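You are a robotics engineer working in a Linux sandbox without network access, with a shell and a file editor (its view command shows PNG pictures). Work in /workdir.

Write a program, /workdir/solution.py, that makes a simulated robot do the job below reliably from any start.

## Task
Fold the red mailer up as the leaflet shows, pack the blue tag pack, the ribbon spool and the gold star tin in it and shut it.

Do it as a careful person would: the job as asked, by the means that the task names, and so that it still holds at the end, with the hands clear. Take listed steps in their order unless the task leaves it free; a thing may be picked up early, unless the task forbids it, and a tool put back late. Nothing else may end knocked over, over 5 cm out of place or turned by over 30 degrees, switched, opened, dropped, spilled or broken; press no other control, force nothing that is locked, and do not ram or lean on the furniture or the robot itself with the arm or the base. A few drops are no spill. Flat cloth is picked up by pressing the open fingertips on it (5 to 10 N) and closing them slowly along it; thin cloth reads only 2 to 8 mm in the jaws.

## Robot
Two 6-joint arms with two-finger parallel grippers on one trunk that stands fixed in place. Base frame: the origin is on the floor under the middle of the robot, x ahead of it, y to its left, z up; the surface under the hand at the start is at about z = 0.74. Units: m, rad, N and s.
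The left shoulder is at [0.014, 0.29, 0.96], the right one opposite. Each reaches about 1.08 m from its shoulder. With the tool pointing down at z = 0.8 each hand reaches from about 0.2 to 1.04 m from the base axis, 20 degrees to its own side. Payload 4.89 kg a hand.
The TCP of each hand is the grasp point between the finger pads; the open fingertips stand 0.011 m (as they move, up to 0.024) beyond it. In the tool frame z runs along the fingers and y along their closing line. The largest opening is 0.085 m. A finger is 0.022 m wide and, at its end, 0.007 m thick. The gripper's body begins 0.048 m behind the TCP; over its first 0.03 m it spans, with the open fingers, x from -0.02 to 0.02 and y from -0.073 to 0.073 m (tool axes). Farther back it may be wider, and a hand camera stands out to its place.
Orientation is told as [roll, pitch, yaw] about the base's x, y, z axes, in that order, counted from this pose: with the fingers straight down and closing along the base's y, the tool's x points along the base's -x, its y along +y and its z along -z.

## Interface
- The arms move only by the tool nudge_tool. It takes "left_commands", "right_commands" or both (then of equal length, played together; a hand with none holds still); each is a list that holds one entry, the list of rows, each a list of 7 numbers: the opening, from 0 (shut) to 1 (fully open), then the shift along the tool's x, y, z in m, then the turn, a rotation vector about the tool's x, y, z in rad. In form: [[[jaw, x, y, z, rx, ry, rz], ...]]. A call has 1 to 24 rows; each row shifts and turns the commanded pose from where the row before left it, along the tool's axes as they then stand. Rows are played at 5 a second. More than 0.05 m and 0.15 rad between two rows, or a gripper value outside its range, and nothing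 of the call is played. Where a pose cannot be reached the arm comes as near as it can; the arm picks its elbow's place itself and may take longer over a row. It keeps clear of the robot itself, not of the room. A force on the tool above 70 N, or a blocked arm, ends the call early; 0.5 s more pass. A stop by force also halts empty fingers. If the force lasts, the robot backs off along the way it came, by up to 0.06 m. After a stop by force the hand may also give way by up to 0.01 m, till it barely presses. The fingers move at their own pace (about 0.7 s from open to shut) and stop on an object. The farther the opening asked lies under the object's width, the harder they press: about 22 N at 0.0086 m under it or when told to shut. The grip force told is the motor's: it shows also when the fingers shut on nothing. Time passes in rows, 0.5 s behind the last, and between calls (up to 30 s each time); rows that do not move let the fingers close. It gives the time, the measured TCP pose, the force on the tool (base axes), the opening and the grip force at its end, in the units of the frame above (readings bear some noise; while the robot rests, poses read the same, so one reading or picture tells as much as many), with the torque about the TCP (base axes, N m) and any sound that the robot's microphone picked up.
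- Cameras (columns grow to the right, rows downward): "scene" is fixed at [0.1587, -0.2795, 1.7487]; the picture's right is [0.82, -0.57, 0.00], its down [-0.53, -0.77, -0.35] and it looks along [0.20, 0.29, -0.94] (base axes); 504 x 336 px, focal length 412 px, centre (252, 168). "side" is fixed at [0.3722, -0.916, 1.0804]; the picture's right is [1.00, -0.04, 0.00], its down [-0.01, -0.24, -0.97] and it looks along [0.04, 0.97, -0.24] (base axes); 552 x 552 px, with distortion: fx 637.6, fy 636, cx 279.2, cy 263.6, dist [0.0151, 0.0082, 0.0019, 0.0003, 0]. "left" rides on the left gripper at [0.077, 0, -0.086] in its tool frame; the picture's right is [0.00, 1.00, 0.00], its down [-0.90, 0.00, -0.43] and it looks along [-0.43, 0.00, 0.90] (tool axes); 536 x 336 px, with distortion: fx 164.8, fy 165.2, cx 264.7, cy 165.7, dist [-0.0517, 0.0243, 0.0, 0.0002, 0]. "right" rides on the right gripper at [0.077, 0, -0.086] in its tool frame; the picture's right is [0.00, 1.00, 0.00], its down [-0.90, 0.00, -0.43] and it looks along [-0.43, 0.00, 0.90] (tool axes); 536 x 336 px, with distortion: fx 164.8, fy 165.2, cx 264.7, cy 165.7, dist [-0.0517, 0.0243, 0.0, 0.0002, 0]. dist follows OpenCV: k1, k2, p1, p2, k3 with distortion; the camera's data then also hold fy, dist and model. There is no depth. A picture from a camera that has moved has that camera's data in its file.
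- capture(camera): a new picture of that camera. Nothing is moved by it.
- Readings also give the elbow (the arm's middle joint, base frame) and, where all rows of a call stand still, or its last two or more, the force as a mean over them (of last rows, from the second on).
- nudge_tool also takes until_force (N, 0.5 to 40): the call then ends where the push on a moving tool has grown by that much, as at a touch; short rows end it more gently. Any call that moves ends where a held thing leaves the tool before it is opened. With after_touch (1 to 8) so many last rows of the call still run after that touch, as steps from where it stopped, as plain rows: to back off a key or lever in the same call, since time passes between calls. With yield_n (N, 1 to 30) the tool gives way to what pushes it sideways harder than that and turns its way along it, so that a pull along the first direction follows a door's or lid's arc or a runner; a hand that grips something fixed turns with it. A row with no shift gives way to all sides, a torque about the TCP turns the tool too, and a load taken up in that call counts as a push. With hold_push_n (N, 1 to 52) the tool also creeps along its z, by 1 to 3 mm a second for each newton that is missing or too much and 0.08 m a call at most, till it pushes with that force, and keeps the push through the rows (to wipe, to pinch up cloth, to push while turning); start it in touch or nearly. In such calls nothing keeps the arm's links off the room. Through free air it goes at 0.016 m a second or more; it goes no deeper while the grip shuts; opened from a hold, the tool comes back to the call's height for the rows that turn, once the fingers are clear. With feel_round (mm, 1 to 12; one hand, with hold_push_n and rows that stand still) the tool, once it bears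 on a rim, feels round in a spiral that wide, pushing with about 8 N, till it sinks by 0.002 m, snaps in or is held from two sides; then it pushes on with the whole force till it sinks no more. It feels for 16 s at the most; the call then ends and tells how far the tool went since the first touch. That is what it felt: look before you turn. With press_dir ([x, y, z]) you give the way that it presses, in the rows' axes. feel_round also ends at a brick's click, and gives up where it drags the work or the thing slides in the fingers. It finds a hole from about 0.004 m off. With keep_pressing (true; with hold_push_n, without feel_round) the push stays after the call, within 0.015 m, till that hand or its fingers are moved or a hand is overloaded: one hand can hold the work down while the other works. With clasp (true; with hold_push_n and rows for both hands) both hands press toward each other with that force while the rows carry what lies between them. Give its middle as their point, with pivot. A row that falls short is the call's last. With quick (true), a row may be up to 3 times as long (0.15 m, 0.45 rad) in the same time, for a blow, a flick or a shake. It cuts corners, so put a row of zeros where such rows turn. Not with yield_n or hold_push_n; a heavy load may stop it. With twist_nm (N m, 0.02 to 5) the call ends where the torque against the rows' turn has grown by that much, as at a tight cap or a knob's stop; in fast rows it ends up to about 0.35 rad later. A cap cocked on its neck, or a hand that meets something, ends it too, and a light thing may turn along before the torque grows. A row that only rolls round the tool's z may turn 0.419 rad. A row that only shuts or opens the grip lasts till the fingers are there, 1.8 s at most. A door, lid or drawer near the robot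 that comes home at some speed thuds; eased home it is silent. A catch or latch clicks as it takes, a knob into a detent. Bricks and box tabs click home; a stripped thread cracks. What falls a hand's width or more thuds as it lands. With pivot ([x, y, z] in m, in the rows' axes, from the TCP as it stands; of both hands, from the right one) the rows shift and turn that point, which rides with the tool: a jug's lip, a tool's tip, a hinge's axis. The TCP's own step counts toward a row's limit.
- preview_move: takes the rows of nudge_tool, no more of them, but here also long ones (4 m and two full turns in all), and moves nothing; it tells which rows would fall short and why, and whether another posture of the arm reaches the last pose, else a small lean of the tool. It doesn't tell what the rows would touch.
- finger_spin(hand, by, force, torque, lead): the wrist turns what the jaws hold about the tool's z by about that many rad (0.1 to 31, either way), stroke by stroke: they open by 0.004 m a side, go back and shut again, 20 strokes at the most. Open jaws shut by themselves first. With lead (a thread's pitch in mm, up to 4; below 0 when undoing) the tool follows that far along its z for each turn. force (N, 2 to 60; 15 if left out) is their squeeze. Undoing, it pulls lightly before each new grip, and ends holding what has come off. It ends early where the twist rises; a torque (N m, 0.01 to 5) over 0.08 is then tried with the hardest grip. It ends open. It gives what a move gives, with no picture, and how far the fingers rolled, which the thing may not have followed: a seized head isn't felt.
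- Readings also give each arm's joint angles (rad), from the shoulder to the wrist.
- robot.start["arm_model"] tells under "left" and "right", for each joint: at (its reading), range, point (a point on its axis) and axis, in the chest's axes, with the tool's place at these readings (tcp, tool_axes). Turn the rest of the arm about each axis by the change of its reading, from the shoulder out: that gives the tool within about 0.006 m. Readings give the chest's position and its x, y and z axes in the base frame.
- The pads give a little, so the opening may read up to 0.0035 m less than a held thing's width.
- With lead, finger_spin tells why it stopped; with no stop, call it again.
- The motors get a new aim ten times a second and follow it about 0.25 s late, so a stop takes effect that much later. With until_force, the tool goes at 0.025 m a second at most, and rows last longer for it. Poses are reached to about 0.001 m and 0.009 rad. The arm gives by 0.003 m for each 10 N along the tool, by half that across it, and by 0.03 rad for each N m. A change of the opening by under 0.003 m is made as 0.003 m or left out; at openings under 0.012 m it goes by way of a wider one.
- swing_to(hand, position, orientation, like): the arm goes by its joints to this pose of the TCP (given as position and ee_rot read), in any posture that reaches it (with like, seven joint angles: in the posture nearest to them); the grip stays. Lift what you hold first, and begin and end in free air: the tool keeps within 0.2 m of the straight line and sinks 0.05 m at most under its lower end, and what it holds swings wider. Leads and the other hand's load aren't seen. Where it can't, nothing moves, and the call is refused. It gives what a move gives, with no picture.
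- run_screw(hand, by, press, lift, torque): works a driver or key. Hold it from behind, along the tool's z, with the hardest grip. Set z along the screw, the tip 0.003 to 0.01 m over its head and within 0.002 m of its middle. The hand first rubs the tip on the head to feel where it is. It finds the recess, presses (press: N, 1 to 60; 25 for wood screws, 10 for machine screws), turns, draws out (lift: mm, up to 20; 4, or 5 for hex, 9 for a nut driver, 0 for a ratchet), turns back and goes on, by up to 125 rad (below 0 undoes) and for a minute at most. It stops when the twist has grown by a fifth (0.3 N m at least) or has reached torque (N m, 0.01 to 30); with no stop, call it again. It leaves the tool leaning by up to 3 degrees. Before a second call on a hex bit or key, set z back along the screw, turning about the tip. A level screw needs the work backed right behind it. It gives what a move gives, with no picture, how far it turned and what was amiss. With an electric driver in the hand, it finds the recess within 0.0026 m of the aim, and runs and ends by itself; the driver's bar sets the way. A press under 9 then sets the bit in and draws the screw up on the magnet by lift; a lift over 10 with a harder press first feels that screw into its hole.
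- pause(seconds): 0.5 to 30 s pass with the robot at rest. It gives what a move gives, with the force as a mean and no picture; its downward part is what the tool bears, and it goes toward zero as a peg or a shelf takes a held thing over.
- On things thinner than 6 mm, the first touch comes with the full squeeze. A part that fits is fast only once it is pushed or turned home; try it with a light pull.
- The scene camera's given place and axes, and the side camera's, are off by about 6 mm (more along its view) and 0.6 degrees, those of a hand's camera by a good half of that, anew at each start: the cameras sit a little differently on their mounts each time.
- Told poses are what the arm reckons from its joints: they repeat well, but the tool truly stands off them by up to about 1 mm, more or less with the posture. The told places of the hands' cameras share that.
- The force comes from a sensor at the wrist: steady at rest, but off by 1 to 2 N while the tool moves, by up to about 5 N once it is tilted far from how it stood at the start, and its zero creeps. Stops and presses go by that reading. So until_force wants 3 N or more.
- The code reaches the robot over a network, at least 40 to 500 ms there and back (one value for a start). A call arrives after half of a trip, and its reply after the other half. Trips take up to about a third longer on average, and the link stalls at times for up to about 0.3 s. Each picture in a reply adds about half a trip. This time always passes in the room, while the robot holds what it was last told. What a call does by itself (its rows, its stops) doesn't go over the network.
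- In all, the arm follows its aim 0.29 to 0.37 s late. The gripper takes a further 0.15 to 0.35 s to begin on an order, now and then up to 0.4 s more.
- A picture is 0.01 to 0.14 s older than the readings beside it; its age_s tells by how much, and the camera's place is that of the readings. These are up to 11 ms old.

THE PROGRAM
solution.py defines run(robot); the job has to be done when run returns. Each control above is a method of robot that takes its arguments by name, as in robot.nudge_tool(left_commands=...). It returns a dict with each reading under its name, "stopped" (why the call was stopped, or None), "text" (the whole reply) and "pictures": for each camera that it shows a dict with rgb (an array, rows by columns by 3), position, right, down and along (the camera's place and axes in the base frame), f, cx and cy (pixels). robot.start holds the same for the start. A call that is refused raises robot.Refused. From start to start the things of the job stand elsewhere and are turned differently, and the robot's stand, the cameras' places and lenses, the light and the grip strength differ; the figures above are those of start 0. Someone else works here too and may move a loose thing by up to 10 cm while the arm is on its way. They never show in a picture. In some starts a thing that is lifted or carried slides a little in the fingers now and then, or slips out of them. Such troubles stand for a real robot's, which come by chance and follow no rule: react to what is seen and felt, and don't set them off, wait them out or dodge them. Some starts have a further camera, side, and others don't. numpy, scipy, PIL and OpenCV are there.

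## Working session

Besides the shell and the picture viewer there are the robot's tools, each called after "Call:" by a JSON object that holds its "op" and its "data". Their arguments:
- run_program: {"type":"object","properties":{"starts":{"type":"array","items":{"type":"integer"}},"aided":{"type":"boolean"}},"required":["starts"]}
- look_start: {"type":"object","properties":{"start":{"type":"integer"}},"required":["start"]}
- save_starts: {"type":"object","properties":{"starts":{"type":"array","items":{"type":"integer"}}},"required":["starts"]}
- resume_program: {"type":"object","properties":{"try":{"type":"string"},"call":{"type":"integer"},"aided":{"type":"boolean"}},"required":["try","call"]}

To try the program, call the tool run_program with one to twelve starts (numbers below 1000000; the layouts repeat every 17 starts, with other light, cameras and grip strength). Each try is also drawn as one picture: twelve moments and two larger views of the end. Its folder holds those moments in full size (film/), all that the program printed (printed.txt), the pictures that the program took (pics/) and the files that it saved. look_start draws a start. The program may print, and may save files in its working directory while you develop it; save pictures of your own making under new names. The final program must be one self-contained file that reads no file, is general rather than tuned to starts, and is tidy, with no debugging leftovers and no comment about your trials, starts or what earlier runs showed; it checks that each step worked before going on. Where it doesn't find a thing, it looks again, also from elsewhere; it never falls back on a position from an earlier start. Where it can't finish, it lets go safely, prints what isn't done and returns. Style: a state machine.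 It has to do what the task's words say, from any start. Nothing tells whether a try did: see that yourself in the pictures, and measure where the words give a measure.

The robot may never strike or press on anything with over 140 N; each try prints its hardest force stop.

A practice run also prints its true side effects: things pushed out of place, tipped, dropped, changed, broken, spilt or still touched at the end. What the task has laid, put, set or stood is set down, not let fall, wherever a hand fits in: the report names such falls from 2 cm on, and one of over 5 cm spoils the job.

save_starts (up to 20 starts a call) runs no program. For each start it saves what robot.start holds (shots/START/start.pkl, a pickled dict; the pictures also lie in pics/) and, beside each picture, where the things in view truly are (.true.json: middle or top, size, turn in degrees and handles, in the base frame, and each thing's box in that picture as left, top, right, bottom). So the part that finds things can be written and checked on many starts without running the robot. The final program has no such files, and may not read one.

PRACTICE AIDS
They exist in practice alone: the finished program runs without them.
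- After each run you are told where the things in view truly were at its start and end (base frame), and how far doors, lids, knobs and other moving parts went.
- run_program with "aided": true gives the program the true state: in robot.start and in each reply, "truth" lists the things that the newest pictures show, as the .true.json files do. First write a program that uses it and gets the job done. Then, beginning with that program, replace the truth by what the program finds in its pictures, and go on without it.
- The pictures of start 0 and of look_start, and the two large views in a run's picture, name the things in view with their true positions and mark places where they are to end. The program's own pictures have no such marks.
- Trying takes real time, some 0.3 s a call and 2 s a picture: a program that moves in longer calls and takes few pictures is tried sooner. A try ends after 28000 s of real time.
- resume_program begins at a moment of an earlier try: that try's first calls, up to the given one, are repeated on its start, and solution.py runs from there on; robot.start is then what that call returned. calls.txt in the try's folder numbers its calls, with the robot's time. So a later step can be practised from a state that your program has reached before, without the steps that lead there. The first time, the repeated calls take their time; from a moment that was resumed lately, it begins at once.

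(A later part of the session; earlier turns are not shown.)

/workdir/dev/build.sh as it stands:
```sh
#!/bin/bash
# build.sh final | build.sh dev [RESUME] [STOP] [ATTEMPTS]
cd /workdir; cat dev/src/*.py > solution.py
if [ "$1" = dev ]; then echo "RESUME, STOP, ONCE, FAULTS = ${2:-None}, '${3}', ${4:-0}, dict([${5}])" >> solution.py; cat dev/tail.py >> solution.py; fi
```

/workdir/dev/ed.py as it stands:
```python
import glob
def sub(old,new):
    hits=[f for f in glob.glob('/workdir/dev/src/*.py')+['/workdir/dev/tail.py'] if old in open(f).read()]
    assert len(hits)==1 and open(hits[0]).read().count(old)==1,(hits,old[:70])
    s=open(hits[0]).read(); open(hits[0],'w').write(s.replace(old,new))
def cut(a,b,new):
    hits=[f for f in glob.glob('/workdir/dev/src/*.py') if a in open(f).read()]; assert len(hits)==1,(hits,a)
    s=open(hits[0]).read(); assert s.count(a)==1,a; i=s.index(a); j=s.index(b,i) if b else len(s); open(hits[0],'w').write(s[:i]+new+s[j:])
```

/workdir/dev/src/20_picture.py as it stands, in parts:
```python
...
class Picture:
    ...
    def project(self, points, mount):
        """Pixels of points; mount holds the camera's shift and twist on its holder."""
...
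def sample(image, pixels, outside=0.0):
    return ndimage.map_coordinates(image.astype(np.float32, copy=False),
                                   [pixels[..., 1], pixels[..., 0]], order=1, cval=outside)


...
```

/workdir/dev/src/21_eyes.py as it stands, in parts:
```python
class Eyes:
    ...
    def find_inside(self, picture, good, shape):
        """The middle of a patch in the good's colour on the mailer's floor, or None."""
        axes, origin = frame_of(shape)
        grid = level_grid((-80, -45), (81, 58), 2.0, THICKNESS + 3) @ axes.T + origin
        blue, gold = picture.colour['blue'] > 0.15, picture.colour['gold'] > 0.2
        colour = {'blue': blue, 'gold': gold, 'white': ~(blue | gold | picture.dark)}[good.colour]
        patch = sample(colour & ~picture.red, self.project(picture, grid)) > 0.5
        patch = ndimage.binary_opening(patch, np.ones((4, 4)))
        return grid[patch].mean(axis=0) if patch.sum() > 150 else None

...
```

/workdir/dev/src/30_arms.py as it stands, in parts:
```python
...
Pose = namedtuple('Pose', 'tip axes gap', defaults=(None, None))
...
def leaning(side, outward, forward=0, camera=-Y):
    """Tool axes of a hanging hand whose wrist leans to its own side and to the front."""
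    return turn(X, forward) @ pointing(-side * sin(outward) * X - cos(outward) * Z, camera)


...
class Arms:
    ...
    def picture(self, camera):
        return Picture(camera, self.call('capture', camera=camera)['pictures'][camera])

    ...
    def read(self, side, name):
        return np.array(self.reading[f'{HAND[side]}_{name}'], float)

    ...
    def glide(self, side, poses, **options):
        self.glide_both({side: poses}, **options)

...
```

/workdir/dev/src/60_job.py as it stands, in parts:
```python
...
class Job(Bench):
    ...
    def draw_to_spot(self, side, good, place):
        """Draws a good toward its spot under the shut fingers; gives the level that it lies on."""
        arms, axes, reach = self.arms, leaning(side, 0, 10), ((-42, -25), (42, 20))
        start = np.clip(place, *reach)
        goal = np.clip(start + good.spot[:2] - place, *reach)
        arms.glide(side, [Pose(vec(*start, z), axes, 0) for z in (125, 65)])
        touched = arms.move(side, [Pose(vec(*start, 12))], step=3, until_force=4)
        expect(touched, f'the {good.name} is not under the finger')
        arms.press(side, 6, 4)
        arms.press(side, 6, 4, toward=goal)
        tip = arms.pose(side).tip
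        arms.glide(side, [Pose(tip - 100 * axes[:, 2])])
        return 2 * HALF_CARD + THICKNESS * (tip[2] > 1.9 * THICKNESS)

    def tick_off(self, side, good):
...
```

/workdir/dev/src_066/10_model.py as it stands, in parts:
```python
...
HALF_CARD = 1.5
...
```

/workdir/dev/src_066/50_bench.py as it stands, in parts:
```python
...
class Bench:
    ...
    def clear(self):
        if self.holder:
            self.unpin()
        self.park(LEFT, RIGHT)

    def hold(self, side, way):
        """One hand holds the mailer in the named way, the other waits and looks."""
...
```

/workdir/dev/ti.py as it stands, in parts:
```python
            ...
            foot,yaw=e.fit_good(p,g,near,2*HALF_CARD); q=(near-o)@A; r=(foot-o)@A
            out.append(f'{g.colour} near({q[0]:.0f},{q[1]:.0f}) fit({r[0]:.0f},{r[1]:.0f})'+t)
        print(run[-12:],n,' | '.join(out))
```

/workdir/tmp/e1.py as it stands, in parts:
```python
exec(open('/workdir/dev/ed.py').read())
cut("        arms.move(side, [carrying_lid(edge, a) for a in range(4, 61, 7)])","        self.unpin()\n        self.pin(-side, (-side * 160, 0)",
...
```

View /workdir/tmp/a.png

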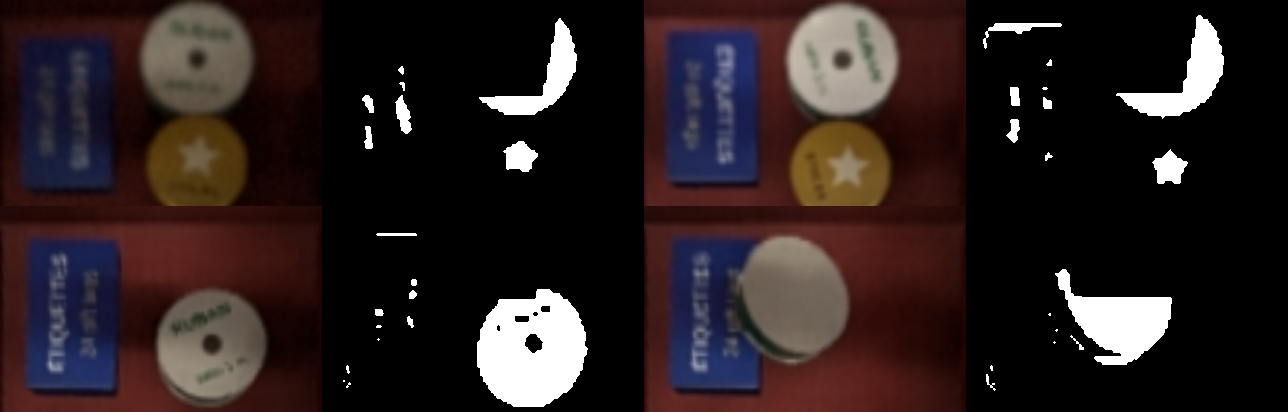

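```bash
cd /workdir && python3 - <<'EOF'
exec(open('/workdir/dev/ed.py').read())
sub("""        colour = {'blue': blue, 'gold': gold, 'white': ~(blue | gold | picture.dark)}[good.colour]
        patch = sample(colour & ~picture.red, self.project(picture, grid)) > 0.5
""","""        colours = {'blue': blue, 'gold': gold, 'white': (picture.light > 0.35) & ~blue & ~gold}
        patch = sample(colours[good.colour] & ~picture.red, self.project(picture, grid)) > 0.5
""")
s=open('dev/ti.py').read()
s=s.replace("out.append(f'{g.colour} near","out.append(f'{g.colour} near")
EOF
python3 dev/ti.py 058 062 066 | grep -v "white - |" | cut -c10- | awk -F'|' '{print substr($1,1,8) $2}' | paste - - ; python3 dev/ti.py 058 062 066 | grep -c "white - |"
```

```text
225 256  white near(17,30) fit(17,30) T(17,31,11) 	225 279  white near(17,27) fit(18,30) T(17,30,11) 
226 254  white near(16,31) fit(16,32) T(18,32,11) 	226 277  white near(16,29) fit(16,32) T(17,31,11) 
227 253  white near(17,30) fit(17,30) T(18,30,11) 	227 276  white near(17,27) fit(17,30) T(18,29,11) 
228 271  white near(18,30) fit(18,30) T(19,30,11) 	228 294  white near(18,26) fit(18,29) T(19,30,11) 
230 252  white near(17,29) fit(17,29) T(18,30,11) 	230 275  white near(17,27) fit(17,30) T(18,29,11) 
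231 281  white near(17,30) fit(17,30) T(18,30,11) 	231 304  white near(17,26) fit(17,30) T(18,30,11) 
234 275  white near(17,29) fit(18,29) T(18,30,11) 	234 300  white near(19,25) fit(19,28) T(19,29,11) 
237 313  white near(17,26) fit(18,29) T(18,29,11) 	237 336  white near(18,25) fit(17,29) T(18,29,11) 
300 262  white near(18,28) fit(18,28) 	300 287  white near(18,25) fit(18,28) 
301 259  white near(25,-13) fit(26,-11) 	302 277  white near(17,31) fit(17,31) 
302 303  white near(18,27) fit(18,31) 	303 254  white near(16,30) fit(17,30) 
303 277  white near(17,27) fit(17,30) 	304 254  white near(17,30) fit(17,29) 
304 277  white near(17,26) fit(17,29) 	306 284  white near(18,30) fit(18,30) 
306 307  white near(19,26) fit(19,30) 	307 259  white near(18,29) fit(18,30) 
307 282  white near(18,26) fit(18,29) 	308 253  white near(17,30) fit(17,29) 
308 276  white near(17,27) fit(17,30) 	309 254  white near(17,30) fit(17,31) 
309 277  white near(17,27) fit(18,31) 	301 259  white near(-5,14) fit(-5,15) T(-6,9,21) 
301 273  white near(-5,13) fit(-5,15) T(-6,9,21) 	301 287  white near(-5,14) fit(-6,15) T(-6,9,21) 
301 348  white near(-5,14) fit(-5,14) T(-6,9,21) 	301 383  white near(-5,14) fit(-6,15) T(-6,9,21) 
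301 444  white near(-5,13) fit(-5,14) T(-6,9,21) 	301 505  white near(-5,14) fit(-6,14) T(-6,9,21) 
56
```

```bash
cd /workdir && dev/build.sh dev "(62,231,301)" 'fold_wing' 0 '' && echo ok
```

```text
ok
```

Call:
{"op": "resume_program", "data": {"try": "062_start301", "call": 231, "aided": true}}

```text
start 301: the program ran to its end; ended at 545 s after 69 calls; force stops 0; side effects: none; picture: runs/067_start301/film.png
truly, at the start (base frame, m): red mailer middle [0.319, 0.172, 0.741], turned -79.0 degrees; blue tag pack middle [0.492, -0.225, 0.756], turned -92.0 degrees; red mailer inside top [0.322, 0.173, 0.743], turned -79.0 degrees; ribbon spool middle [0.312, -0.219, 0.756], turned -92.0 degrees; gold star tin middle [0.402, -0.222, 0.756], turned -92.0 degrees; red mailer tuck flap middle [0.6, 0.228, 0.741], turned to -0.0 degrees (shut 90.0, open 0.0); red mailer lid middle [0.509, 0.21, 0.741], turned to 0.0 degrees (shut 90.0, open 0.0); red mailer left lid wing middle [0.488, 0.318, 0.741], turned to 0.0 degrees (shut 90.0, open 0.0); red mailer right lid wing middle [0.531, 0.103, 0.741], turned to 0.0 degrees (shut 90.0, open 0.0); mailer leaflet middle [0.853, 0.051, 0.873], turned -88.0 degrees; red mailer back wall middle [0.415, 0.191, 0.741], turned to -0.0 degrees (shut 90.0, open 0.0); goods board middle [0.402, -0.222, 0.744], turned -92.0 degrees; red mailer left back ear middle [0.39, 0.307, 0.741], turned to 0.0 degrees (shut 90.0, open 0.0); red mailer right back ear middle [0.436, 0.076, 0.741], turned to 0.0 degrees (shut 90.0, open 0.0); red mailer left outer wall middle [0.293, 0.3, 0.741], turned to 0.0 degrees (shut 90.0, open 0.0); red mailer right outer wall middle [0.344, 0.045, 0.741], turned to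 0.0 degrees (shut 90.0, open 0.0)
truly, at the end (base frame, m): red mailer middle [0.584, 0.136, 0.741], turned -93.0 degrees; blue tag pack middle [0.591, 0.182, 0.751], turned -3.0 degrees; red mailer inside top [0.588, 0.136, 0.743], turned -93.0 degrees; ribbon spool middle [0.611, 0.115, 0.751], turned -62.0 degrees; gold star tin middle [0.559, 0.118, 0.751], turned -73.0 degrees; red mailer lid middle [0.647, 0.132, 0.874], turned to 0.0 degrees (shut 90.0, open 0.0); red mailer tuck flap middle [0.638, 0.133, 0.966], turned to 17.0 degrees (shut 90.0, open 0.0); red mailer right wall top middle [0.578, 0.046, 0.814], turned to 93.8 degrees (shut 90.0, open 0.0); red mailer front wall middle [0.522, 0.139, 0.778], turned to 89.2 degrees (shut 90.0, open 0.0); red mailer left wall top middle [0.589, 0.226, 0.814], turned to 93.6 degrees (shut 90.0, open 0.0); red mailer back wall middle [0.645, 0.132, 0.778], turned to 89.3 degrees (shut 90.0, open 0.0); red mailer right lid wing middle [0.64, 0.023, 0.875], turned to 0.1 degrees (shut 90.0, open 0.0); red mailer left lid wing middle [0.653, 0.241, 0.875], turned to 0.0 degrees (shut 90.0, open 0.0); red mailer right inner wall middle [0.579, 0.05, 0.778], turned to 85.7 degrees (shut 90.0, open 0.0); red mailer left inner wall middle [0.588, 0.222, 0.778], turned to 85.8 degrees (shut 90.0, open 0.0); red mailer right outer wall middle [0.578, 0.042, 0.778], turned to 89.6 degrees (shut 90.0, open 0.0)
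truly, parts that move: red mailer tuck flap turns from 90 (shut) to 0 (open) degrees: -0 at the start, -0 to 17 on the way, 17 at the end; red mailer lid turns from 90 (shut) to 0 (open) degrees: 0 at the start, 0 to 0 on the way, 0 at the end; red mailer left lid wing turns from 90 (shut) to 0 (open) degrees: 0 at the start, 0 to 0 on the way, 0 at the end; red mailer right lid wing turns from 90 (shut) to 0 (open) degrees: 0 at the start, 0 to 0.1 on the way, 0.1 at the end; red mailer back wall turns from 90 (shut) to 0 (open) degrees: -0 at the start, -0 to 89.3 on the way, 89.3 at the end; red mailer left back ear turns from 90 (shut) to 0 (open) degrees: 0 at the start, 0 to 89.5 on the way, 89.5 at the end; red mailer right back ear turns from 90 (shut) to 0 (open) degrees: 0 at the start, 0 to 0 on the way, 0 at the end; red mailer left outer wall turns from 90 (shut) to 0 (open) degrees: 0 at the start, 0 to 89.6 on the way, 89.6 at the end
pack ribbon spool
pack gold star tin
  setback: stopped in row 6 (right hand): the held thing left the tool; the commanded pose is now the measured one
pack gold star tin
fold wing left
The mailer is folded, packed and shut.
```

```bash
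cd /workdir && cut -c1-170 runs/067_start301/log.txt
```

```text
pack ribbon spool
=== ('pack', 'ribbon spool') after call 231
#232 park:878 t456 r(170.1,-50.7,200.1) >> F=89 tk=17 Ro=90 Rt=94 Ri=86 Lo=90 Lt=94 Li=86 x=583 y=136 yaw=-93 pack(-45,6,11) spool(368,-249,16) tin(366,-159,16)
   saw x=583(-0.2) y=135(-0.8) yaw=-93(-0.4) B=89 tk=17(+0.2) F=88(-1.5) agree 0.91
#236 preview every row is in reach
#237 look_for:1455 t459 r(399.6,-19.9,201.0) w85.1 g0.1 >> B=89
#238 >> Lbe=90
   fit white err [10.   5.5  0. ] 
#240 preview right hand would fall short: row 11, 12 (row 11: the arm would meet the robot's body; short by 0.02 m and 0.0 rad; no clear posture reaches the last p
#241 preview right hand would fall short: row 10, 11, 12 (row 10: the arm would meet the robot's body; short by 0.015 m and 0.0 rad; no clear posture reaches the l
#242 preview every row is in reach
#243 approach:1468 t465 r(364.1,-239.9,75.0) w85.1 g0.1 
   find white score 0.33 err [2. 0.] ['right']
   fit white err [-1.1  0.9  0. ] 
#245 pick:1550 t466 r(369.4,-250.1,34.7) w67.3 g0.0 
#246 pick:1551 t469 r(368.7,-250.5,11.1) F(0,-0,3) w67.3 g0.1 TOUCH 
   fit white err [-1.1  0.9 -0.4] 
#247 pick:1557 t470 r(368.7,-250.3,13.9) w67.3 g0.0 
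#248 close_on:1568 t473 r(368.8,-250.4,14.6) w53.6 g16.5 
#249 pick:1560 t475 r(369.1,-250.0,107.1) w53.6 g16.4 >> spool(370,-250,109)
#250 carry:1588 t478 r(18.2,-3.9,108.9) w53.6 g16.7 >> Rfe=90 spool(18,-3,111)
#251 set_down:1595 t480 r(18.0,21.6,32.6) w53.6 g16.3 >> spool(19,22,35)
#252 set_down:1597 t482 r(17.6,29.3,8.8) F(0,0,2) w53.6 g16.2 TOUCH >> spool(18,29,11)
#253 set_down:1600 t484 r(17.8,28.2,8.1) w60.0 g0.0 >> pack(-47,5,11)
#254 set_down:1602 t486 r(18.2,-3.5,109.7) w60.0 g0.0 
#255 find_packed:1419 t488 r(0.8,-20.4,135.7) w84.7 g0.0 
   fit white err [-0.8  0.2  0. ] 
pack gold star tin
=== ('pack', 'gold star tin') after call 256
#257 park:878 t490 r(169.2,-49.4,200.5) 
   saw x=583(-0.8) y=135(-0.5) yaw=-93(-0.4) B=89(+0.1) tk=17(+0.1) F=87(-1.8) agree 0.91
#261 preview every row is in reach
#262 look_for:1455 t494 r(368.9,-163.7,200.1) w84.7 g0.0 
   fit gold err [-0.2  0.5  0. ] 
#265 preview every row is in reach
#266 approach:1468 t496 r(367.6,-160.1,70.6) w84.7 g0.1 
   find gold score 0.44 err [-0.  0.] ['right']
   fit gold err [-1.2  0.5  0. ] 
#268 pick:1550 t498 r(367.3,-161.4,31.1) w62.7 g0.1 
#269 pick:1551 t501 r(366.8,-160.7,7.6) w62.7 g0.0 TOUCH 
   fit gold err [-1.   0.5 -0.3] 
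#270 pick:1557 t502 r(367.8,-160.1,10.4) w62.7 g0.0 
#271 close_on:1568 t505 r(367.9,-160.0,11.1) w50.2 g15.8 
#272 pick:1560 t507 r(366.7,-161.3,102.8) w45.2 g0.4 LEFT >> tin(364,-162,16)
  setback: stopped in row 6 (right hand): the held thing left the tool; the commanded pose is now the measured one
#273 put_back:1003 t508 l(-168.8,-48.8,200.0) r(366.7,-161.2,102.9) w45.2 g0.0 
#274 withdraw:1017 t510 r(367.0,-161.3,102.7) w61.2 g0.1 
#275 withdraw:1020 t512 r(366.8,-161.5,157.5) w61.2 g0.1 
#276 park:878 t514 r(170.4,-51.0,200.1) 
pack gold star tin
=== ('pack', 'gold star tin') after call 276
   saw x=583(-0.7) y=136(-0.4) yaw=-93(-0.4) B=89(+0.1) tk=17(+0.2) F=88(-1.6) agree 0.91
#280 find_packed:1419 t516 r(-0.2,-19.6,135.2) w85.1 g0.1 
#282 preview every row is in reach
#283 look_for:1455 t520 r(368.5,-157.8,199.6) w85.1 g0.0 
   fit gold err [0.2 0.1 0. ] 
#286 preview every row is in reach
#287 approach:1468 t522 r(364.7,-161.1,71.0) w85.1 g0.0 
   find gold score 0.44 err [0. 0.] ['right']
   fit gold err [-0.4  0.1  0. ] 
#289 pick:1550 t524 r(363.4,-162.3,30.3) w63.1 g0.0 
#290 pick:1551 t527 r(363.2,-161.9,7.5) w63.1 g0.0 TOUCH 
   fit gold err [-0.1  0.1 -0.5] 
#291 pick:1557 t528 r(363.4,-162.9,10.7) w63.1 g0.1 
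#292 close_on:1568 t531 r(363.4,-162.5,11.4) w50.2 g17.6 
#293 pick:1560 t533 r(364.5,-161.0,104.0) w50.2 g17.5 >> tin(365,-160,110)
#294 carry:1588 t536 r(17.6,-25.0,106.3) w50.2 g17.2 >> tin(18,-23,112 tilt1)
#295 set_down:1595 t537 r(18.0,-25.7,29.2) w50.2 g17.5 >> tin(19,-24,35 tilt1)
#296 set_down:1597 t540 r(18.4,-24.4,5.1) w50.2 g17.1 TOUCH >> tin(19,-23,11)
#297 set_down:1600 t541 r(18.6,-24.6,4.0) w55.5 g0.1 
#298 set_down:1602 t544 r(17.6,-25.3,105.9) w55.9 g0.1 
#299 find_packed:1419 t545 r(0.4,-20.4,135.3) w85.1 g0.1 
   fit gold err [-0.8 -0.3  0. ] 
fold wing left
The mailer is folded, packed and shut.
```

```bash
cd /workdir && dev/build.sh dev "(62,231,301)" 'fold_wing' 0 "(('set_down',1),'open'),(('set_down',6),'open')" && echo ok
```

```text
ok
```

Call:
{"op": "resume_program", "data": {"try": "062_start301", "call": 231, "aided": true}}

```text
start 301: the program ran to its end; ended at 635 s after 126 calls; force stops 0; side effects: ribbon spool was dropped, not set down; star tin was dropped, not set down; ribbon spool was let fall 9 cm into its place; gold star tin was let fall 7 cm into its place; picture: runs/068_start301/film.png
truly, at the start (base frame, m): red mailer middle [0.319, 0.172, 0.741], turned -79.0 degrees; blue tag pack middle [0.492, -0.225, 0.756], turned -92.0 degrees; red mailer inside top [0.322, 0.173, 0.743], turned -79.0 degrees; ribbon spool middle [0.312, -0.219, 0.756], turned -92.0 degrees; gold star tin middle [0.402, -0.222, 0.756], turned -92.0 degrees; red mailer tuck flap middle [0.6, 0.228, 0.741], turned to -0.0 degrees (shut 90.0, open 0.0); red mailer lid middle [0.509, 0.21, 0.741], turned to 0.0 degrees (shut 90.0, open 0.0); red mailer left lid wing middle [0.488, 0.318, 0.741], turned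 to 0.0 degrees (shut 90.0, open 0.0); red mailer right lid wing middle [0.531, 0.103, 0.741], turned to 0.0 degrees (shut 90.0, open 0.0); mailer leaflet middle [0.853, 0.051, 0.873], turned -88.0 degrees; red mailer back wall middle [0.415, 0.191, 0.741], turned to -0.0 degrees (shut 90.0, open 0.0); goods board middle [0.402, -0.222, 0.744], turned -92.0 degrees; red mailer left back ear middle [0.39, 0.307, 0.741], turned to 0.0 degrees (shut 90.0, open 0.0); red mailer right back ear middle [0.436, 0.076, 0.741], turned to 0.0 degrees (shut 90.0, open 0.0); red mailer left outer wall middle [0.293, 0.3, 0.741], turned to 0.0 degrees (shut 90.0, open 0.0); red mailer right outer wall middle [0.344, 0.045, 0.741], turned to 0.0 degrees (shut 90.0, open 0.0)
truly, at the end (base frame, m): red mailer middle [0.604, 0.133, 0.741], turned -92.0 degrees; blue tag pack middle [0.612, 0.187, 0.751], turned -5.0 degrees; red mailer inside top [0.608, 0.133, 0.743], turned -92.0 degrees; ribbon spool middle [0.625, 0.113, 0.751], turned -66.0 degrees; gold star tin middle [0.576, 0.115, 0.759], turned -90.0 degrees; red mailer lid middle [0.667, 0.131, 0.874], turned to 0.1 degrees (shut 90.0, open 0.0); red mailer tuck flap middle [0.658, 0.131, 0.966], turned to 17.0 degrees (shut 90.0, open 0.0); red mailer front wall middle [0.542, 0.136, 0.778], turned to 89.4 degrees (shut 90.0, open 0.0); red mailer right wall top middle [0.601, 0.043, 0.814], turned to 93.6 degrees (shut 90.0, open 0.0); red mailer left wall top middle [0.608, 0.223, 0.814], turned to 93.6 degrees (shut 90.0, open 0.0); red mailer back wall middle [0.666, 0.131, 0.778], turned to 89.4 degrees (shut 90.0, open 0.0); red mailer right lid wing middle [0.663, 0.021, 0.875], turned to 0.1 degrees (shut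 90.0, open 0.0); red mailer left lid wing middle [0.671, 0.24, 0.875], turned to 0.0 degrees (shut 90.0, open 0.0); red mailer right inner wall middle [0.601, 0.047, 0.778], turned to 85.8 degrees (shut 90.0, open 0.0); red mailer left inner wall middle [0.608, 0.219, 0.778], turned to 85.8 degrees (shut 90.0, open 0.0); red mailer right outer wall middle [0.601, 0.04, 0.778], turned to 89.6 degrees (shut 90.0, open 0.0)
truly, parts that move: red mailer tuck flap turns from 90 (shut) to 0 (open) degrees: -0 at the start, -0 to 17 on the way, 17 at the end; red mailer lid turns from 90 (shut) to 0 (open) degrees: 0 at the start, 0 to 0.1 on the way, 0.1 at the end; red mailer left lid wing turns from 90 (shut) to 0 (open) degrees: 0 at the start, 0 to 0 on the way, 0 at the end; red mailer right lid wing turns from 90 (shut) to 0 (open) degrees: 0 at the start, 0 to 0.1 on the way, 0.1 at the end; red mailer back wall turns from 90 (shut) to 0 (open) degrees: -0 at the start, -0 to 89.4 on the way, 89.4 at the end; red mailer left back ear turns from 90 (shut) to 0 (open) degrees: 0 at the start, 0 to 89.5 on the way, 89.5 at the end; red mailer right back ear turns from 90 (shut) to 0 (open) degrees: 0 at the start, 0 to 0 on the way, 0 at the end; red mailer left outer wall turns from 90 (shut) to 0 (open) degrees: 0 at the start, 0 to 89.6 on the way, 89.6 at the end
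pack ribbon spool
  setback: injected fault
pack ribbon spool
reseat ribbon spool
  setback: no room for the fingers beside the ribbon spool
reseat ribbon spool
pack gold star tin
  setback: injected fault
pack gold star tin
reseat gold star tin
fold wing left
The mailer is folded, packed and shut.
```

```bash
cd /workdir && cut -c1-170 runs/068_start301/log.txt | sed -n 19,200p | grep -v "preview\|saw\|park"
```

```text
#248 close_on:1568 t473 r(369.2,-250.6,15.0) w53.6 g16.5 
#249 pick:1560 t475 r(369.3,-250.7,106.8) w53.6 g16.7 >> spool(370,-250,109)
#250 carry:1588 t478 r(16.9,-4.5,110.2) w53.6 g16.2 >> Rfe=90 spool(17,-3,112)
#251 set_down:1595 t480 r(16.9,-7.3,118.9) w84.7 g0.0 injected fault !heard: thud >> spool(17,-4,11)
  setback: injected fault
#252 put_back:1003 t482 l(-169.1,-48.5,200.0) r(16.9,-7.3,118.9) w84.7 g0.1 
#253 withdraw:1017 t483 r(17.8,-4.2,109.6) w84.7 g0.0 
#254 withdraw:1020 t485 r(17.2,-17.8,162.6) w84.7 g0.1 
pack ribbon spool
=== ('pack', 'ribbon spool') after call 255
#259 find_packed:1419 t490 r(-0.0,-20.1,134.3) w85.1 g0.1 
   fit white err [-0.8  0.4  0. ] 
reseat ribbon spool
=== ('reseat', 'ribbon spool') after call 260
#265 find_packed:1419 t495 r(0.1,-20.5,135.3) w85.1 g0.0 
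   fit white err [-0.6  0.4  0. ] 
#267 draw_to_spot:1401 t497 r(16.8,-3.9,64.5) 
#268 draw_to_spot:1402 t501 r(16.6,-4.0,20.3) F(1,-1,2) TOUCH 
#269 draw_to_spot:1404 t503 r(16.6,-4.0,20.3) F(1,-1,6) 
#270 draw_to_spot:1405 t506 r(18.3,20.2,20.1) F(-0,-2,7) >> x=593 pack(-46,14,11) spool(17,7,11)
#271 draw_to_spot:1407 t507 r(18.3,2.8,117.0) 
#272 find_packed:1419 t508 r(0.4,-19.8,135.8) w85.1 g0.0 
   fit white err [-1.2  0.2  0. ] 
#274 reseat:1387 t510 r(16.6,-17.3,80.5) w61.9 g0.0 
#275 reseat:1388 t516 r(15.8,4.5,15.1) F(1,-2,4) w61.9 g0.0 TOUCH 
  setback: no room for the fingers beside the ribbon spool
#276 withdraw:1017 t518 r(16.3,4.5,15.2) F(1,-1,3) w78.3 g0.7 >> y=132 pack(-52,15,11) spool(20,7,11)
#277 withdraw:1020 t520 r(16.4,-9.6,67.5) w78.3 g0.1 
reseat ribbon spool
=== ('reseat', 'ribbon spool') after call 278
#282 find_packed:1419 t524 r(0.1,-20.7,133.7) w85.1 g0.0 
   fit white err [-1.2  0.2  0. ] 
#284 draw_to_spot:1401 t526 r(17.3,-2.8,65.4) 
#285 draw_to_spot:1402 t531 r(17.3,-3.5,20.4) TOUCH 
#286 draw_to_spot:1404 t532 r(17.2,-3.5,20.4) F(2,-1,5) 
#287 draw_to_spot:1405 t535 r(17.6,19.7,20.7) F(-1,-2,7) >> x=602 pack(-56,16,11) spool(16,8,11)
#288 draw_to_spot:1407 t536 r(17.5,2.5,117.2) 
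#289 find_packed:1419 t538 r(-0.3,-20.0,134.8) w85.1 g0.1 
   fit white err [-1.4 -0.4  0. ] 
#291 reseat:1387 t540 r(17.6,-17.5,81.1) w62.3 g0.0 
#292 reseat:1388 t545 r(15.5,4.5,14.7) w62.3 g0.0 
#293 reseat:1388 t546 r(15.4,6.2,9.0) w62.3 g0.1 
#294 close_on:1568 t549 r(14.3,6.0,10.1) w53.2 g16.2 
#295 reseat:1392 t550 r(15.0,-1.7,32.5) w53.2 g16.1 >> spool(15,-0,34)
#296 set_down:1595 t552 r(17.9,21.8,32.6) w53.2 g16.5 >> spool(18,23,34)
#297 set_down:1597 t554 r(17.6,29.6,9.3) w53.2 g15.2 TOUCH >> spool(18,31,11)
#298 set_down:1600 t556 r(18.4,29.3,8.9) w60.4 g0.0 
#299 set_down:1602 t558 r(18.3,-3.1,109.5) w60.4 g0.0 
#300 find_packed:1419 t559 r(0.6,-20.1,135.6) w85.1 g0.0 
   fit white err [-0.4 -0.4  0. ] 
pack gold star tin
=== ('pack', 'gold star tin') after call 301
#307 look_for:1455 t565 r(363.8,-179.7,200.2) w85.1 g0.0 
   fit gold err [-0.2  0.5  0. ] 
#312 approach:1468 t569 r(363.4,-184.5,70.9) w85.1 g0.1 
   find gold score 0.44 err [-0.  0.] ['right']
   fit gold err [-1.   0.5  0. ] 
#314 pick:1550 t570 r(362.5,-185.7,30.7) w63.1 g0.0 
#315 pick:1551 t573 r(362.6,-185.2,7.6) w63.1 g0.7 TOUCH 
   fit gold err [-0.8  0.5 -0.4] 
#316 pick:1557 t574 r(362.4,-185.1,10.6) w63.1 g0.1 
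#317 close_on:1568 t577 r(362.3,-185.4,11.1) w50.2 g16.4 
#318 pick:1560 t579 r(363.5,-185.3,103.9) w50.2 g16.3 >> tin(364,-184,106)
#319 carry:1588 t582 r(17.8,-26.3,106.8) w50.2 g16.7 >> tin(18,-25,109)
#320 set_down:1595 t584 r(17.6,-25.8,116.6) w84.7 g0.0 injected fault >> tin(17,-29,19 tilt20)
  setback: injected fault
#321 put_back:1003 t586 l(-169.8,-50.1,200.3) r(17.6,-25.8,116.6) w84.7 g0.2 
#322 withdraw:1017 t588 r(17.3,-25.9,105.9) w84.7 g0.0 
#323 withdraw:1020 t589 r(17.4,-25.5,160.8) w84.7 g0.1 
pack gold star tin
=== ('pack', 'gold star tin') after call 324
#328 find_packed:1419 t594 r(1.1,-20.5,135.0) w85.1 g0.0 
   fit gold err [ 1.2 -0.4 -8. ] 
reseat gold star tin
=== ('reseat', 'gold star tin') after call 329
#334 find_packed:1419 t599 r(0.3,-19.7,133.2) w85.1 g0.1 
   fit gold err [ 1.6 -0.9 -8. ] 
#336 draw_to_spot:1401 t601 r(18.2,-25.1,65.0) 
#337 draw_to_spot:1402 t604 r(17.8,-24.9,30.9) TOUCH 
#338 draw_to_spot:1404 t606 r(17.6,-24.7,30.8) F(1,-1,5) 
#339 draw_to_spot:1405 t607 r(17.9,-22.6,30.7) F(-0,-2,6) >> x=604
#340 draw_to_spot:1407 t609 r(17.8,-38.9,126.4) >> spool(20,23,11) tin(18,-28,19 tilt20)
#341 find_packed:1419 t610 r(0.7,-20.6,135.3) w85.1 g0.1 
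   fit gold err [-5.8  1.4  8. ] 
#343 reseat:1387 t612 r(16.8,-32.5,96.6) w58.5 g0.1 
#344 reseat:1388 t617 r(17.1,-33.0,25.3) w58.5 g0.2 
#345 reseat:1388 t618 r(17.0,-33.1,22.2) w58.5 g0.0 
#346 close_on:1568 t621 r(16.5,-33.1,23.2) w50.2 g16.5 
#347 reseat:1392 t622 r(16.9,-33.1,46.7) w50.2 g16.4 >> tin(17,-28,44 tilt20)
#348 set_down:1595 t623 r(18.4,-25.0,28.9) w50.2 g16.9 >> tin(19,-19,26 tilt20)
#349 set_down:1597 t624 r(17.9,-25.1,23.0) w50.2 g16.6 TOUCH >> tin(19,-19,20 tilt24)
#350 set_down:1595 t626 r(18.4,-27.9,28.7) w50.2 g16.8 >> tin(19,-21,26 tilt24)
#351 set_down:1597 t627 r(17.3,-27.7,22.2) w50.2 g16.2 TOUCH >> tin(18,-22,20 tilt22)
#352 set_down:1595 t628 r(17.9,-30.9,28.9) w50.2 g16.8 >> tin(19,-25,26 tilt22)
#353 set_down:1597 t630 r(17.9,-30.6,21.7) w50.2 g16.9 TOUCH >> tin(19,-25,19 tilt20)
#354 set_down:1600 t631 r(18.4,-31.3,20.9) w56.6 g0.0 
#355 set_down:1602 t633 r(18.4,-31.4,106.2) w56.6 g0.1 
#356 find_packed:1419 t634 r(0.2,-20.3,134.8) w85.1 g0.0 
   fit gold err [ 1.3 -0.4 -8. ] 
fold wing left
The mailer is folded, packed and shut.
```

```bash
cd /workdir && python3 - <<'EOF'
exec(open('/workdir/dev/ed.py').read())
sub("""        arms, axes, reach = self.arms, leaning(side, 0, 10), ((-42, -25), (42, 20))
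""","""        arms, axes, reach = self.arms, leaning(side, 0, 10), ((-30, -25), (42, 20))
        self.hold(-side, 'rim')
""")
sub("""        arms.glide(side, [Pose(tip - 100 * axes[:, 2])])
        return 2 * HALF_CARD""","""        arms.glide(side, [Pose(tip - 100 * axes[:, 2])])
        self.clear()
        return 2 * HALF_CARD""")
EOF
dev/build.sh dev "(62,254,301)" 'fold_wing' 0 "" && sed -n '/=== (.pack., .ribbon spool.) after call 231/,/after call 259/p' runs/062_start301/log.txt | tail -16 | cut -c1-150
```

```text
#248 close_on:1492 t473 r(369.7,-249.6,14.3) w53.6 g16.1 
#249 pick:1484 t475 r(369.2,-250.2,107.1) w53.6 g15.8 
#250 set_down:1514 t479 r(17.2,-4.1,109.1) w47.1 g0.1 LEFT 
  setback: stopped in row 14 (right hand): the held thing left the tool; the commanded pose is now the measured one
#251 put_back:987 t480 l(-168.8,-48.2,200.1) r(17.2,-4.1,109.2) w47.1 g0.1 
#252 withdraw:1001 t482 r(16.9,-4.2,109.2) w63.1 g0.2 
#253 withdraw:1004 t484 r(18.0,-17.9,162.7) w63.1 g0.1 
#254 park:862 t486 r(169.6,-50.0,199.7) 
pack ribbon spool
=== ('pack', 'ribbon spool') after call 254
   saw x=583 y=135 yaw=-93 B=89 tk=17 F=87 agree 0.91
#258 find_packed:1347 t488 r(0.0,-20.7,134.7) w85.1 g0.2 
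   find white score 0.47 err [568. 110.] ['right']
   fit white err [569.9 110.5   3. ] 
pack gold star tin
=== ('pack', 'gold star tin') after call 259
```

Call:
{"op": "resume_program", "data": {"try": "062_start301", "call": 254, "aided": true}}

```text
start 301: the program ran to its end; ended at 625 s after 88 calls; force stops 0; side effects: ribbon spool was dropped, not set down; ribbon spool was let fall 9 cm into its place; picture: runs/069_start301/film.png
truly, at the start (base frame, m): red mailer middle [0.319, 0.172, 0.741], turned -79.0 degrees; blue tag pack middle [0.492, -0.225, 0.756], turned -92.0 degrees; red mailer inside top [0.322, 0.173, 0.743], turned -79.0 degrees; ribbon spool middle [0.312, -0.219, 0.756], turned -92.0 degrees; gold star tin middle [0.402, -0.222, 0.756], turned -92.0 degrees; red mailer tuck flap middle [0.6, 0.228, 0.741], turned to -0.0 degrees (shut 90.0, open 0.0); red mailer lid middle [0.509, 0.21, 0.741], turned to 0.0 degrees (shut 90.0, open 0.0); red mailer left lid wing middle [0.488, 0.318, 0.741], turned to 0.0 degrees (shut 90.0, open 0.0); red mailer right lid wing middle [0.531, 0.103, 0.741], turned to 0.0 degrees (shut 90.0, open 0.0); mailer leaflet middle [0.853, 0.051, 0.873], turned -88.0 degrees; red mailer back wall middle [0.415, 0.191, 0.741], turned to -0.0 degrees (shut 90.0, open 0.0); goods board middle [0.402, -0.222, 0.744], turned -92.0 degrees; red mailer left back ear middle [0.39, 0.307, 0.741], turned to 0.0 degrees (shut 90.0, open 0.0); red mailer right back ear middle [0.436, 0.076, 0.741], turned to 0.0 degrees (shut 90.0, open 0.0); red mailer left outer wall middle [0.293, 0.3, 0.741], turned to 0.0 degrees (shut 90.0, open 0.0); red mailer right outer wall middle [0.344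, 0.045, 0.741], turned to 0.0 degrees (shut 90.0, open 0.0)
truly, at the end (base frame, m): red mailer middle [0.583, 0.13, 0.741], turned -93.0 degrees; blue tag pack middle [0.59, 0.184, 0.751], turned 1.0 degrees; red mailer inside top [0.587, 0.13, 0.743], turned -93.0 degrees; ribbon spool middle [0.612, 0.11, 0.751], turned -66.0 degrees; gold star tin middle [0.557, 0.112, 0.751], turned -92.0 degrees; red mailer lid middle [0.646, 0.127, 0.874], turned to -0.8 degrees (shut 90.0, open 0.0); red mailer tuck flap middle [0.64, 0.127, 0.966], turned to 15.7 degrees (shut 90.0, open 0.0); red mailer front wall middle [0.521, 0.133, 0.778], turned to 89.4 degrees (shut 90.0, open 0.0); red mailer right wall top middle [0.578, 0.04, 0.814], turned to 93.8 degrees (shut 90.0, open 0.0); red mailer left wall top middle [0.587, 0.22, 0.814], turned to 93.6 degrees (shut 90.0, open 0.0); red mailer back wall middle [0.645, 0.127, 0.778], turned to 89.4 degrees (shut 90.0, open 0.0); red mailer right lid wing middle [0.641, 0.018, 0.875], turned to 0.1 degrees (shut 90.0, open 0.0); red mailer left lid wing middle [0.652, 0.236, 0.875], turned to 0.0 degrees (shut 90.0, open 0.0); red mailer right inner wall middle [0.579, 0.044, 0.778], turned to 85.7 degrees (shut 90.0, open 0.0); red mailer left inner wall middle [0.587, 0.217, 0.778], turned to 85.8 degrees (shut 90.0, open 0.0); red mailer right outer wall middle [0.578, 0.037, 0.778], turned to 89.6 degrees (shut 90.0, open 0.0)
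truly, parts that move: red mailer tuck flap turns from 90 (shut) to 0 (open) degrees: -0 at the start, -0 to 17 on the way, 15.7 at the end; red mailer lid turns from 90 (shut) to 0 (open) degrees: 0 at the start, -0.8 to 0.1 on the way, -0.8 at the end; red mailer left lid wing turns from 90 (shut) to 0 (open) degrees: 0 at the start, 0 to 0 on the way, 0 at the end; red mailer right lid wing turns from 90 (shut) to 0 (open) degrees: 0 at the start, 0 to 0.1 on the way, 0.1 at the end; red mailer back wall turns from 90 (shut) to 0 (open) degrees: -0 at the start, -0 to 89.4 on the way, 89.4 at the end; red mailer left back ear turns from 90 (shut) to 0 (open) degrees: 0 at the start, 0 to 89.6 on the way, 89.6 at the end; red mailer right back ear turns from 90 (shut) to 0 (open) degrees: 0 at the start, 0 to 0 on the way, 0 at the end; red mailer left outer wall turns from 90 (shut) to 0 (open) degrees: 0 at the start, 0 to 89.6 on the way, 89.6 at the end
pack ribbon spool
reseat ribbon spool
  setback: no room for the fingers beside the ribbon spool
reseat ribbon spool
pack gold star tin
fold wing left
The mailer is folded, packed and shut.
```

```bash
cd /workdir && cut -c1-170 runs/069_start301/log.txt | sed -n 1,62p | grep -v "preview\|saw\|park"; ls runs/062_start301 | grep -v pkl
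```

```text
pack ribbon spool
=== ('pack', 'ribbon spool') after call 254
#255 >> F=89 tk=17 Ro=90 Rt=94 Ri=86 Lo=90 Lt=94 Li=86 x=583 y=136 yaw=-93 pack(-44,6,11) spool(18,-4,11) tin(368,-159,16)
#258 find_packed:1421 t488 r(0.2,-21.4,135.1) w85.1 g0.1 >> B=89
   fit white err [-1.1 -0.2  0. ] 
reseat ribbon spool
=== ('reseat', 'ribbon spool') after call 259
#264 find_packed:1421 t493 r(-0.1,-19.7,134.8) w85.1 g0.0 
   fit white err [-1.5  0.3  0. ] 
#267 hold:925 t499 l(-130.5,-30.4,124.7) 
#268 pin:883 t500 l(-96.5,-15.3,80.5) 
#269 pin:884 t502 l(-97.0,-14.9,72.9) F(2,-7,31) 
#272 draw_to_spot:1402 t504 r(17.6,-5.8,66.1) 
#273 draw_to_spot:1403 t509 r(17.2,-6.3,20.4) F(1,-2,4) TOUCH 
#274 draw_to_spot:1405 t510 r(17.1,-6.2,20.5) F(0,-0,5) 
#275 draw_to_spot:1406 t513 r(17.8,19.6,20.2) F(0,-4,7) >> spool(18,22,11)
#276 draw_to_spot:1408 t516 r(17.1,3.1,115.5) 
#277 unpin:897 t517 l(-96.2,-14.8,91.1) 
#280 find_packed:1421 t524 r(0.3,-20.7,133.9) w85.1 g0.0 
   fit white err [-1.1 -0.4  0. ] 
#282 reseat:1387 t527 r(18.7,-1.3,81.2) w62.3 g0.0 
#283 reseat:1388 t533 r(18.3,20.2,15.5) w62.3 g0.1 
#284 reseat:1388 t534 r(18.7,20.2,14.9) w62.3 g0.1 TOUCH 
  setback: no room for the fingers beside the ribbon spool
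#285 withdraw:1017 t535 r(18.7,20.1,15.1) w78.3 g0.1 >> y=130 pack(-50,3,11) spool(23,22,11)
#286 withdraw:1020 t537 r(18.5,6.4,67.5) w78.3 g0.0 
reseat ribbon spool
=== ('reseat', 'ribbon spool') after call 287
#291 find_packed:1421 t542 r(0.4,-21.5,134.5) w84.7 g0.0 
   fit white err [-0.7 -0.2  0. ] 
#294 hold:925 t547 l(-130.5,-30.1,124.9) 
#295 pin:883 t549 l(-96.6,-14.8,80.4) 
#296 pin:884 t550 l(-97.1,-14.4,72.9) F(2,-7,31) 
#299 draw_to_spot:1402 t553 r(18.2,18.9,65.6) 
#300 draw_to_spot:1403 t557 r(18.4,19.3,20.4) F(1,-2,3) TOUCH 
#301 draw_to_spot:1405 t559 r(18.5,19.2,20.4) F(1,-0,7) 
#302 draw_to_spot:1406 t560 r(18.3,19.4,20.4) F(2,-3,7) 
#303 draw_to_spot:1408 t563 r(17.0,2.5,115.9) 
#304 unpin:897 t564 l(-96.2,-15.1,90.9) 
#307 find_packed:1421 t572 r(-0.0,-20.5,134.1) w84.7 g0.1 
   fit white err [-0.5 -0.1  0. ] 
#309 reseat:1387 t574 r(18.3,-0.5,80.4) w61.6 g0.0 
#310 reseat:1388 t580 r(18.6,19.3,11.6) w61.6 g0.0 
#311 reseat:1388 t581 r(18.0,20.0,8.5) w61.6 g0.0 
#312 close_on:1570 t584 r(18.4,19.8,8.7) w53.2 g16.1 
#313 reseat:1392 t585 r(18.2,12.0,31.8) w53.2 g15.7 >> spool(19,14,35)
#314 set_down:1597 t586 r(18.1,22.1,32.1) w53.2 g16.0 >> spool(19,24,35 tilt1)
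#315 set_down:1599 t589 r(17.8,29.8,8.2) w53.2 g16.2 TOUCH >> spool(19,31,11)
#316 set_down:1602 t590 r(17.8,29.0,7.3) w60.4 g0.0 
calls.txt
film
film.png
log.txt
pics
printed.txt
solution.py
```

```bash
cd /workdir
grep -H -B1 -A3 "held thing left the tool; the" runs/0[4-6]*/log.txt | grep -v "park\|withdraw\|^--" | sed 's/runs\///; s/\/log.txt//' | cut -c1-170 | head -70; ls runs | grep -c .
```

```text
047_start205-#216 pick:1406 t438 r(358.0,-115.4,94.4) w35.2 LEFT 
047_start205:  setback: stopped in row 5 (right hand): the held thing left the tool; the commanded pose is now the measured one
047_start205-#217 put_back:961 t440 l(-169.6,-49.0,200.5) r(358.0,-115.4,94.7) w35.2 
048_start205-#265 pick:1466 t506 r(332.6,-297.7,106.8) w44.0 LEFT !heard: thud >> spool(331,-298,16)
048_start205:  setback: stopped in row 6 (right hand): the held thing left the tool; the commanded pose is now the measured one
048_start205-#266 put_back:974 t507 l(-170.7,-49.6,199.9) r(332.5,-297.7,106.7) w44.0 
048_start205-#267 put_back:978 t509 r(333.0,-297.5,39.8) w44.0 
048_start205-#268 put_back:980 t511 r(332.1,-297.3,27.4) w44.0 TOUCH 
058_start231-#249 pick:1472 t449 r(392.2,-270.1,105.9) w44.0 LEFT >> spool(391,-269,16)
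058_start231:  setback: stopped in row 6 (right hand): the held thing left the tool; the commanded pose is now the measured one
058_start231-#250 put_back:974 t450 l(-168.9,-49.7,200.1) r(392.2,-270.1,105.8) w44.0 
062_start301-#250 set_down:1514 t479 r(17.2,-4.1,109.1) w47.1 g0.1 LEFT 
062_start301:  setback: stopped in row 14 (right hand): the held thing left the tool; the commanded pose is now the measured one
062_start301-#251 put_back:987 t480 l(-168.8,-48.2,200.1) r(17.2,-4.1,109.2) w47.1 g0.1 
066_start301-#250 set_down:1514 t478 r(16.6,-4.9,110.1) w42.9 g0.0 LEFT >> Rbe=90 spool(-12,9,23 tilt152)
066_start301:  setback: stopped in row 14 (right hand): the held thing left the tool; the commanded pose is now the measured one
066_start301-#251 put_back:987 t480 l(-169.0,-48.5,200.2) r(16.6,-4.9,110.1) w42.9 g0.1 >> spool(-8,9,21 tilt156)
067_start301-#272 pick:1560 t507 r(366.7,-161.3,102.8) w45.2 g0.4 LEFT >> tin(364,-162,16)
067_start301:  setback: stopped in row 6 (right hand): the held thing left the tool; the commanded pose is now the measured one
067_start301-#273 put_back:1003 t508 l(-168.8,-48.8,200.0) r(366.7,-161.2,102.9) w45.2 g0.0 
115
```

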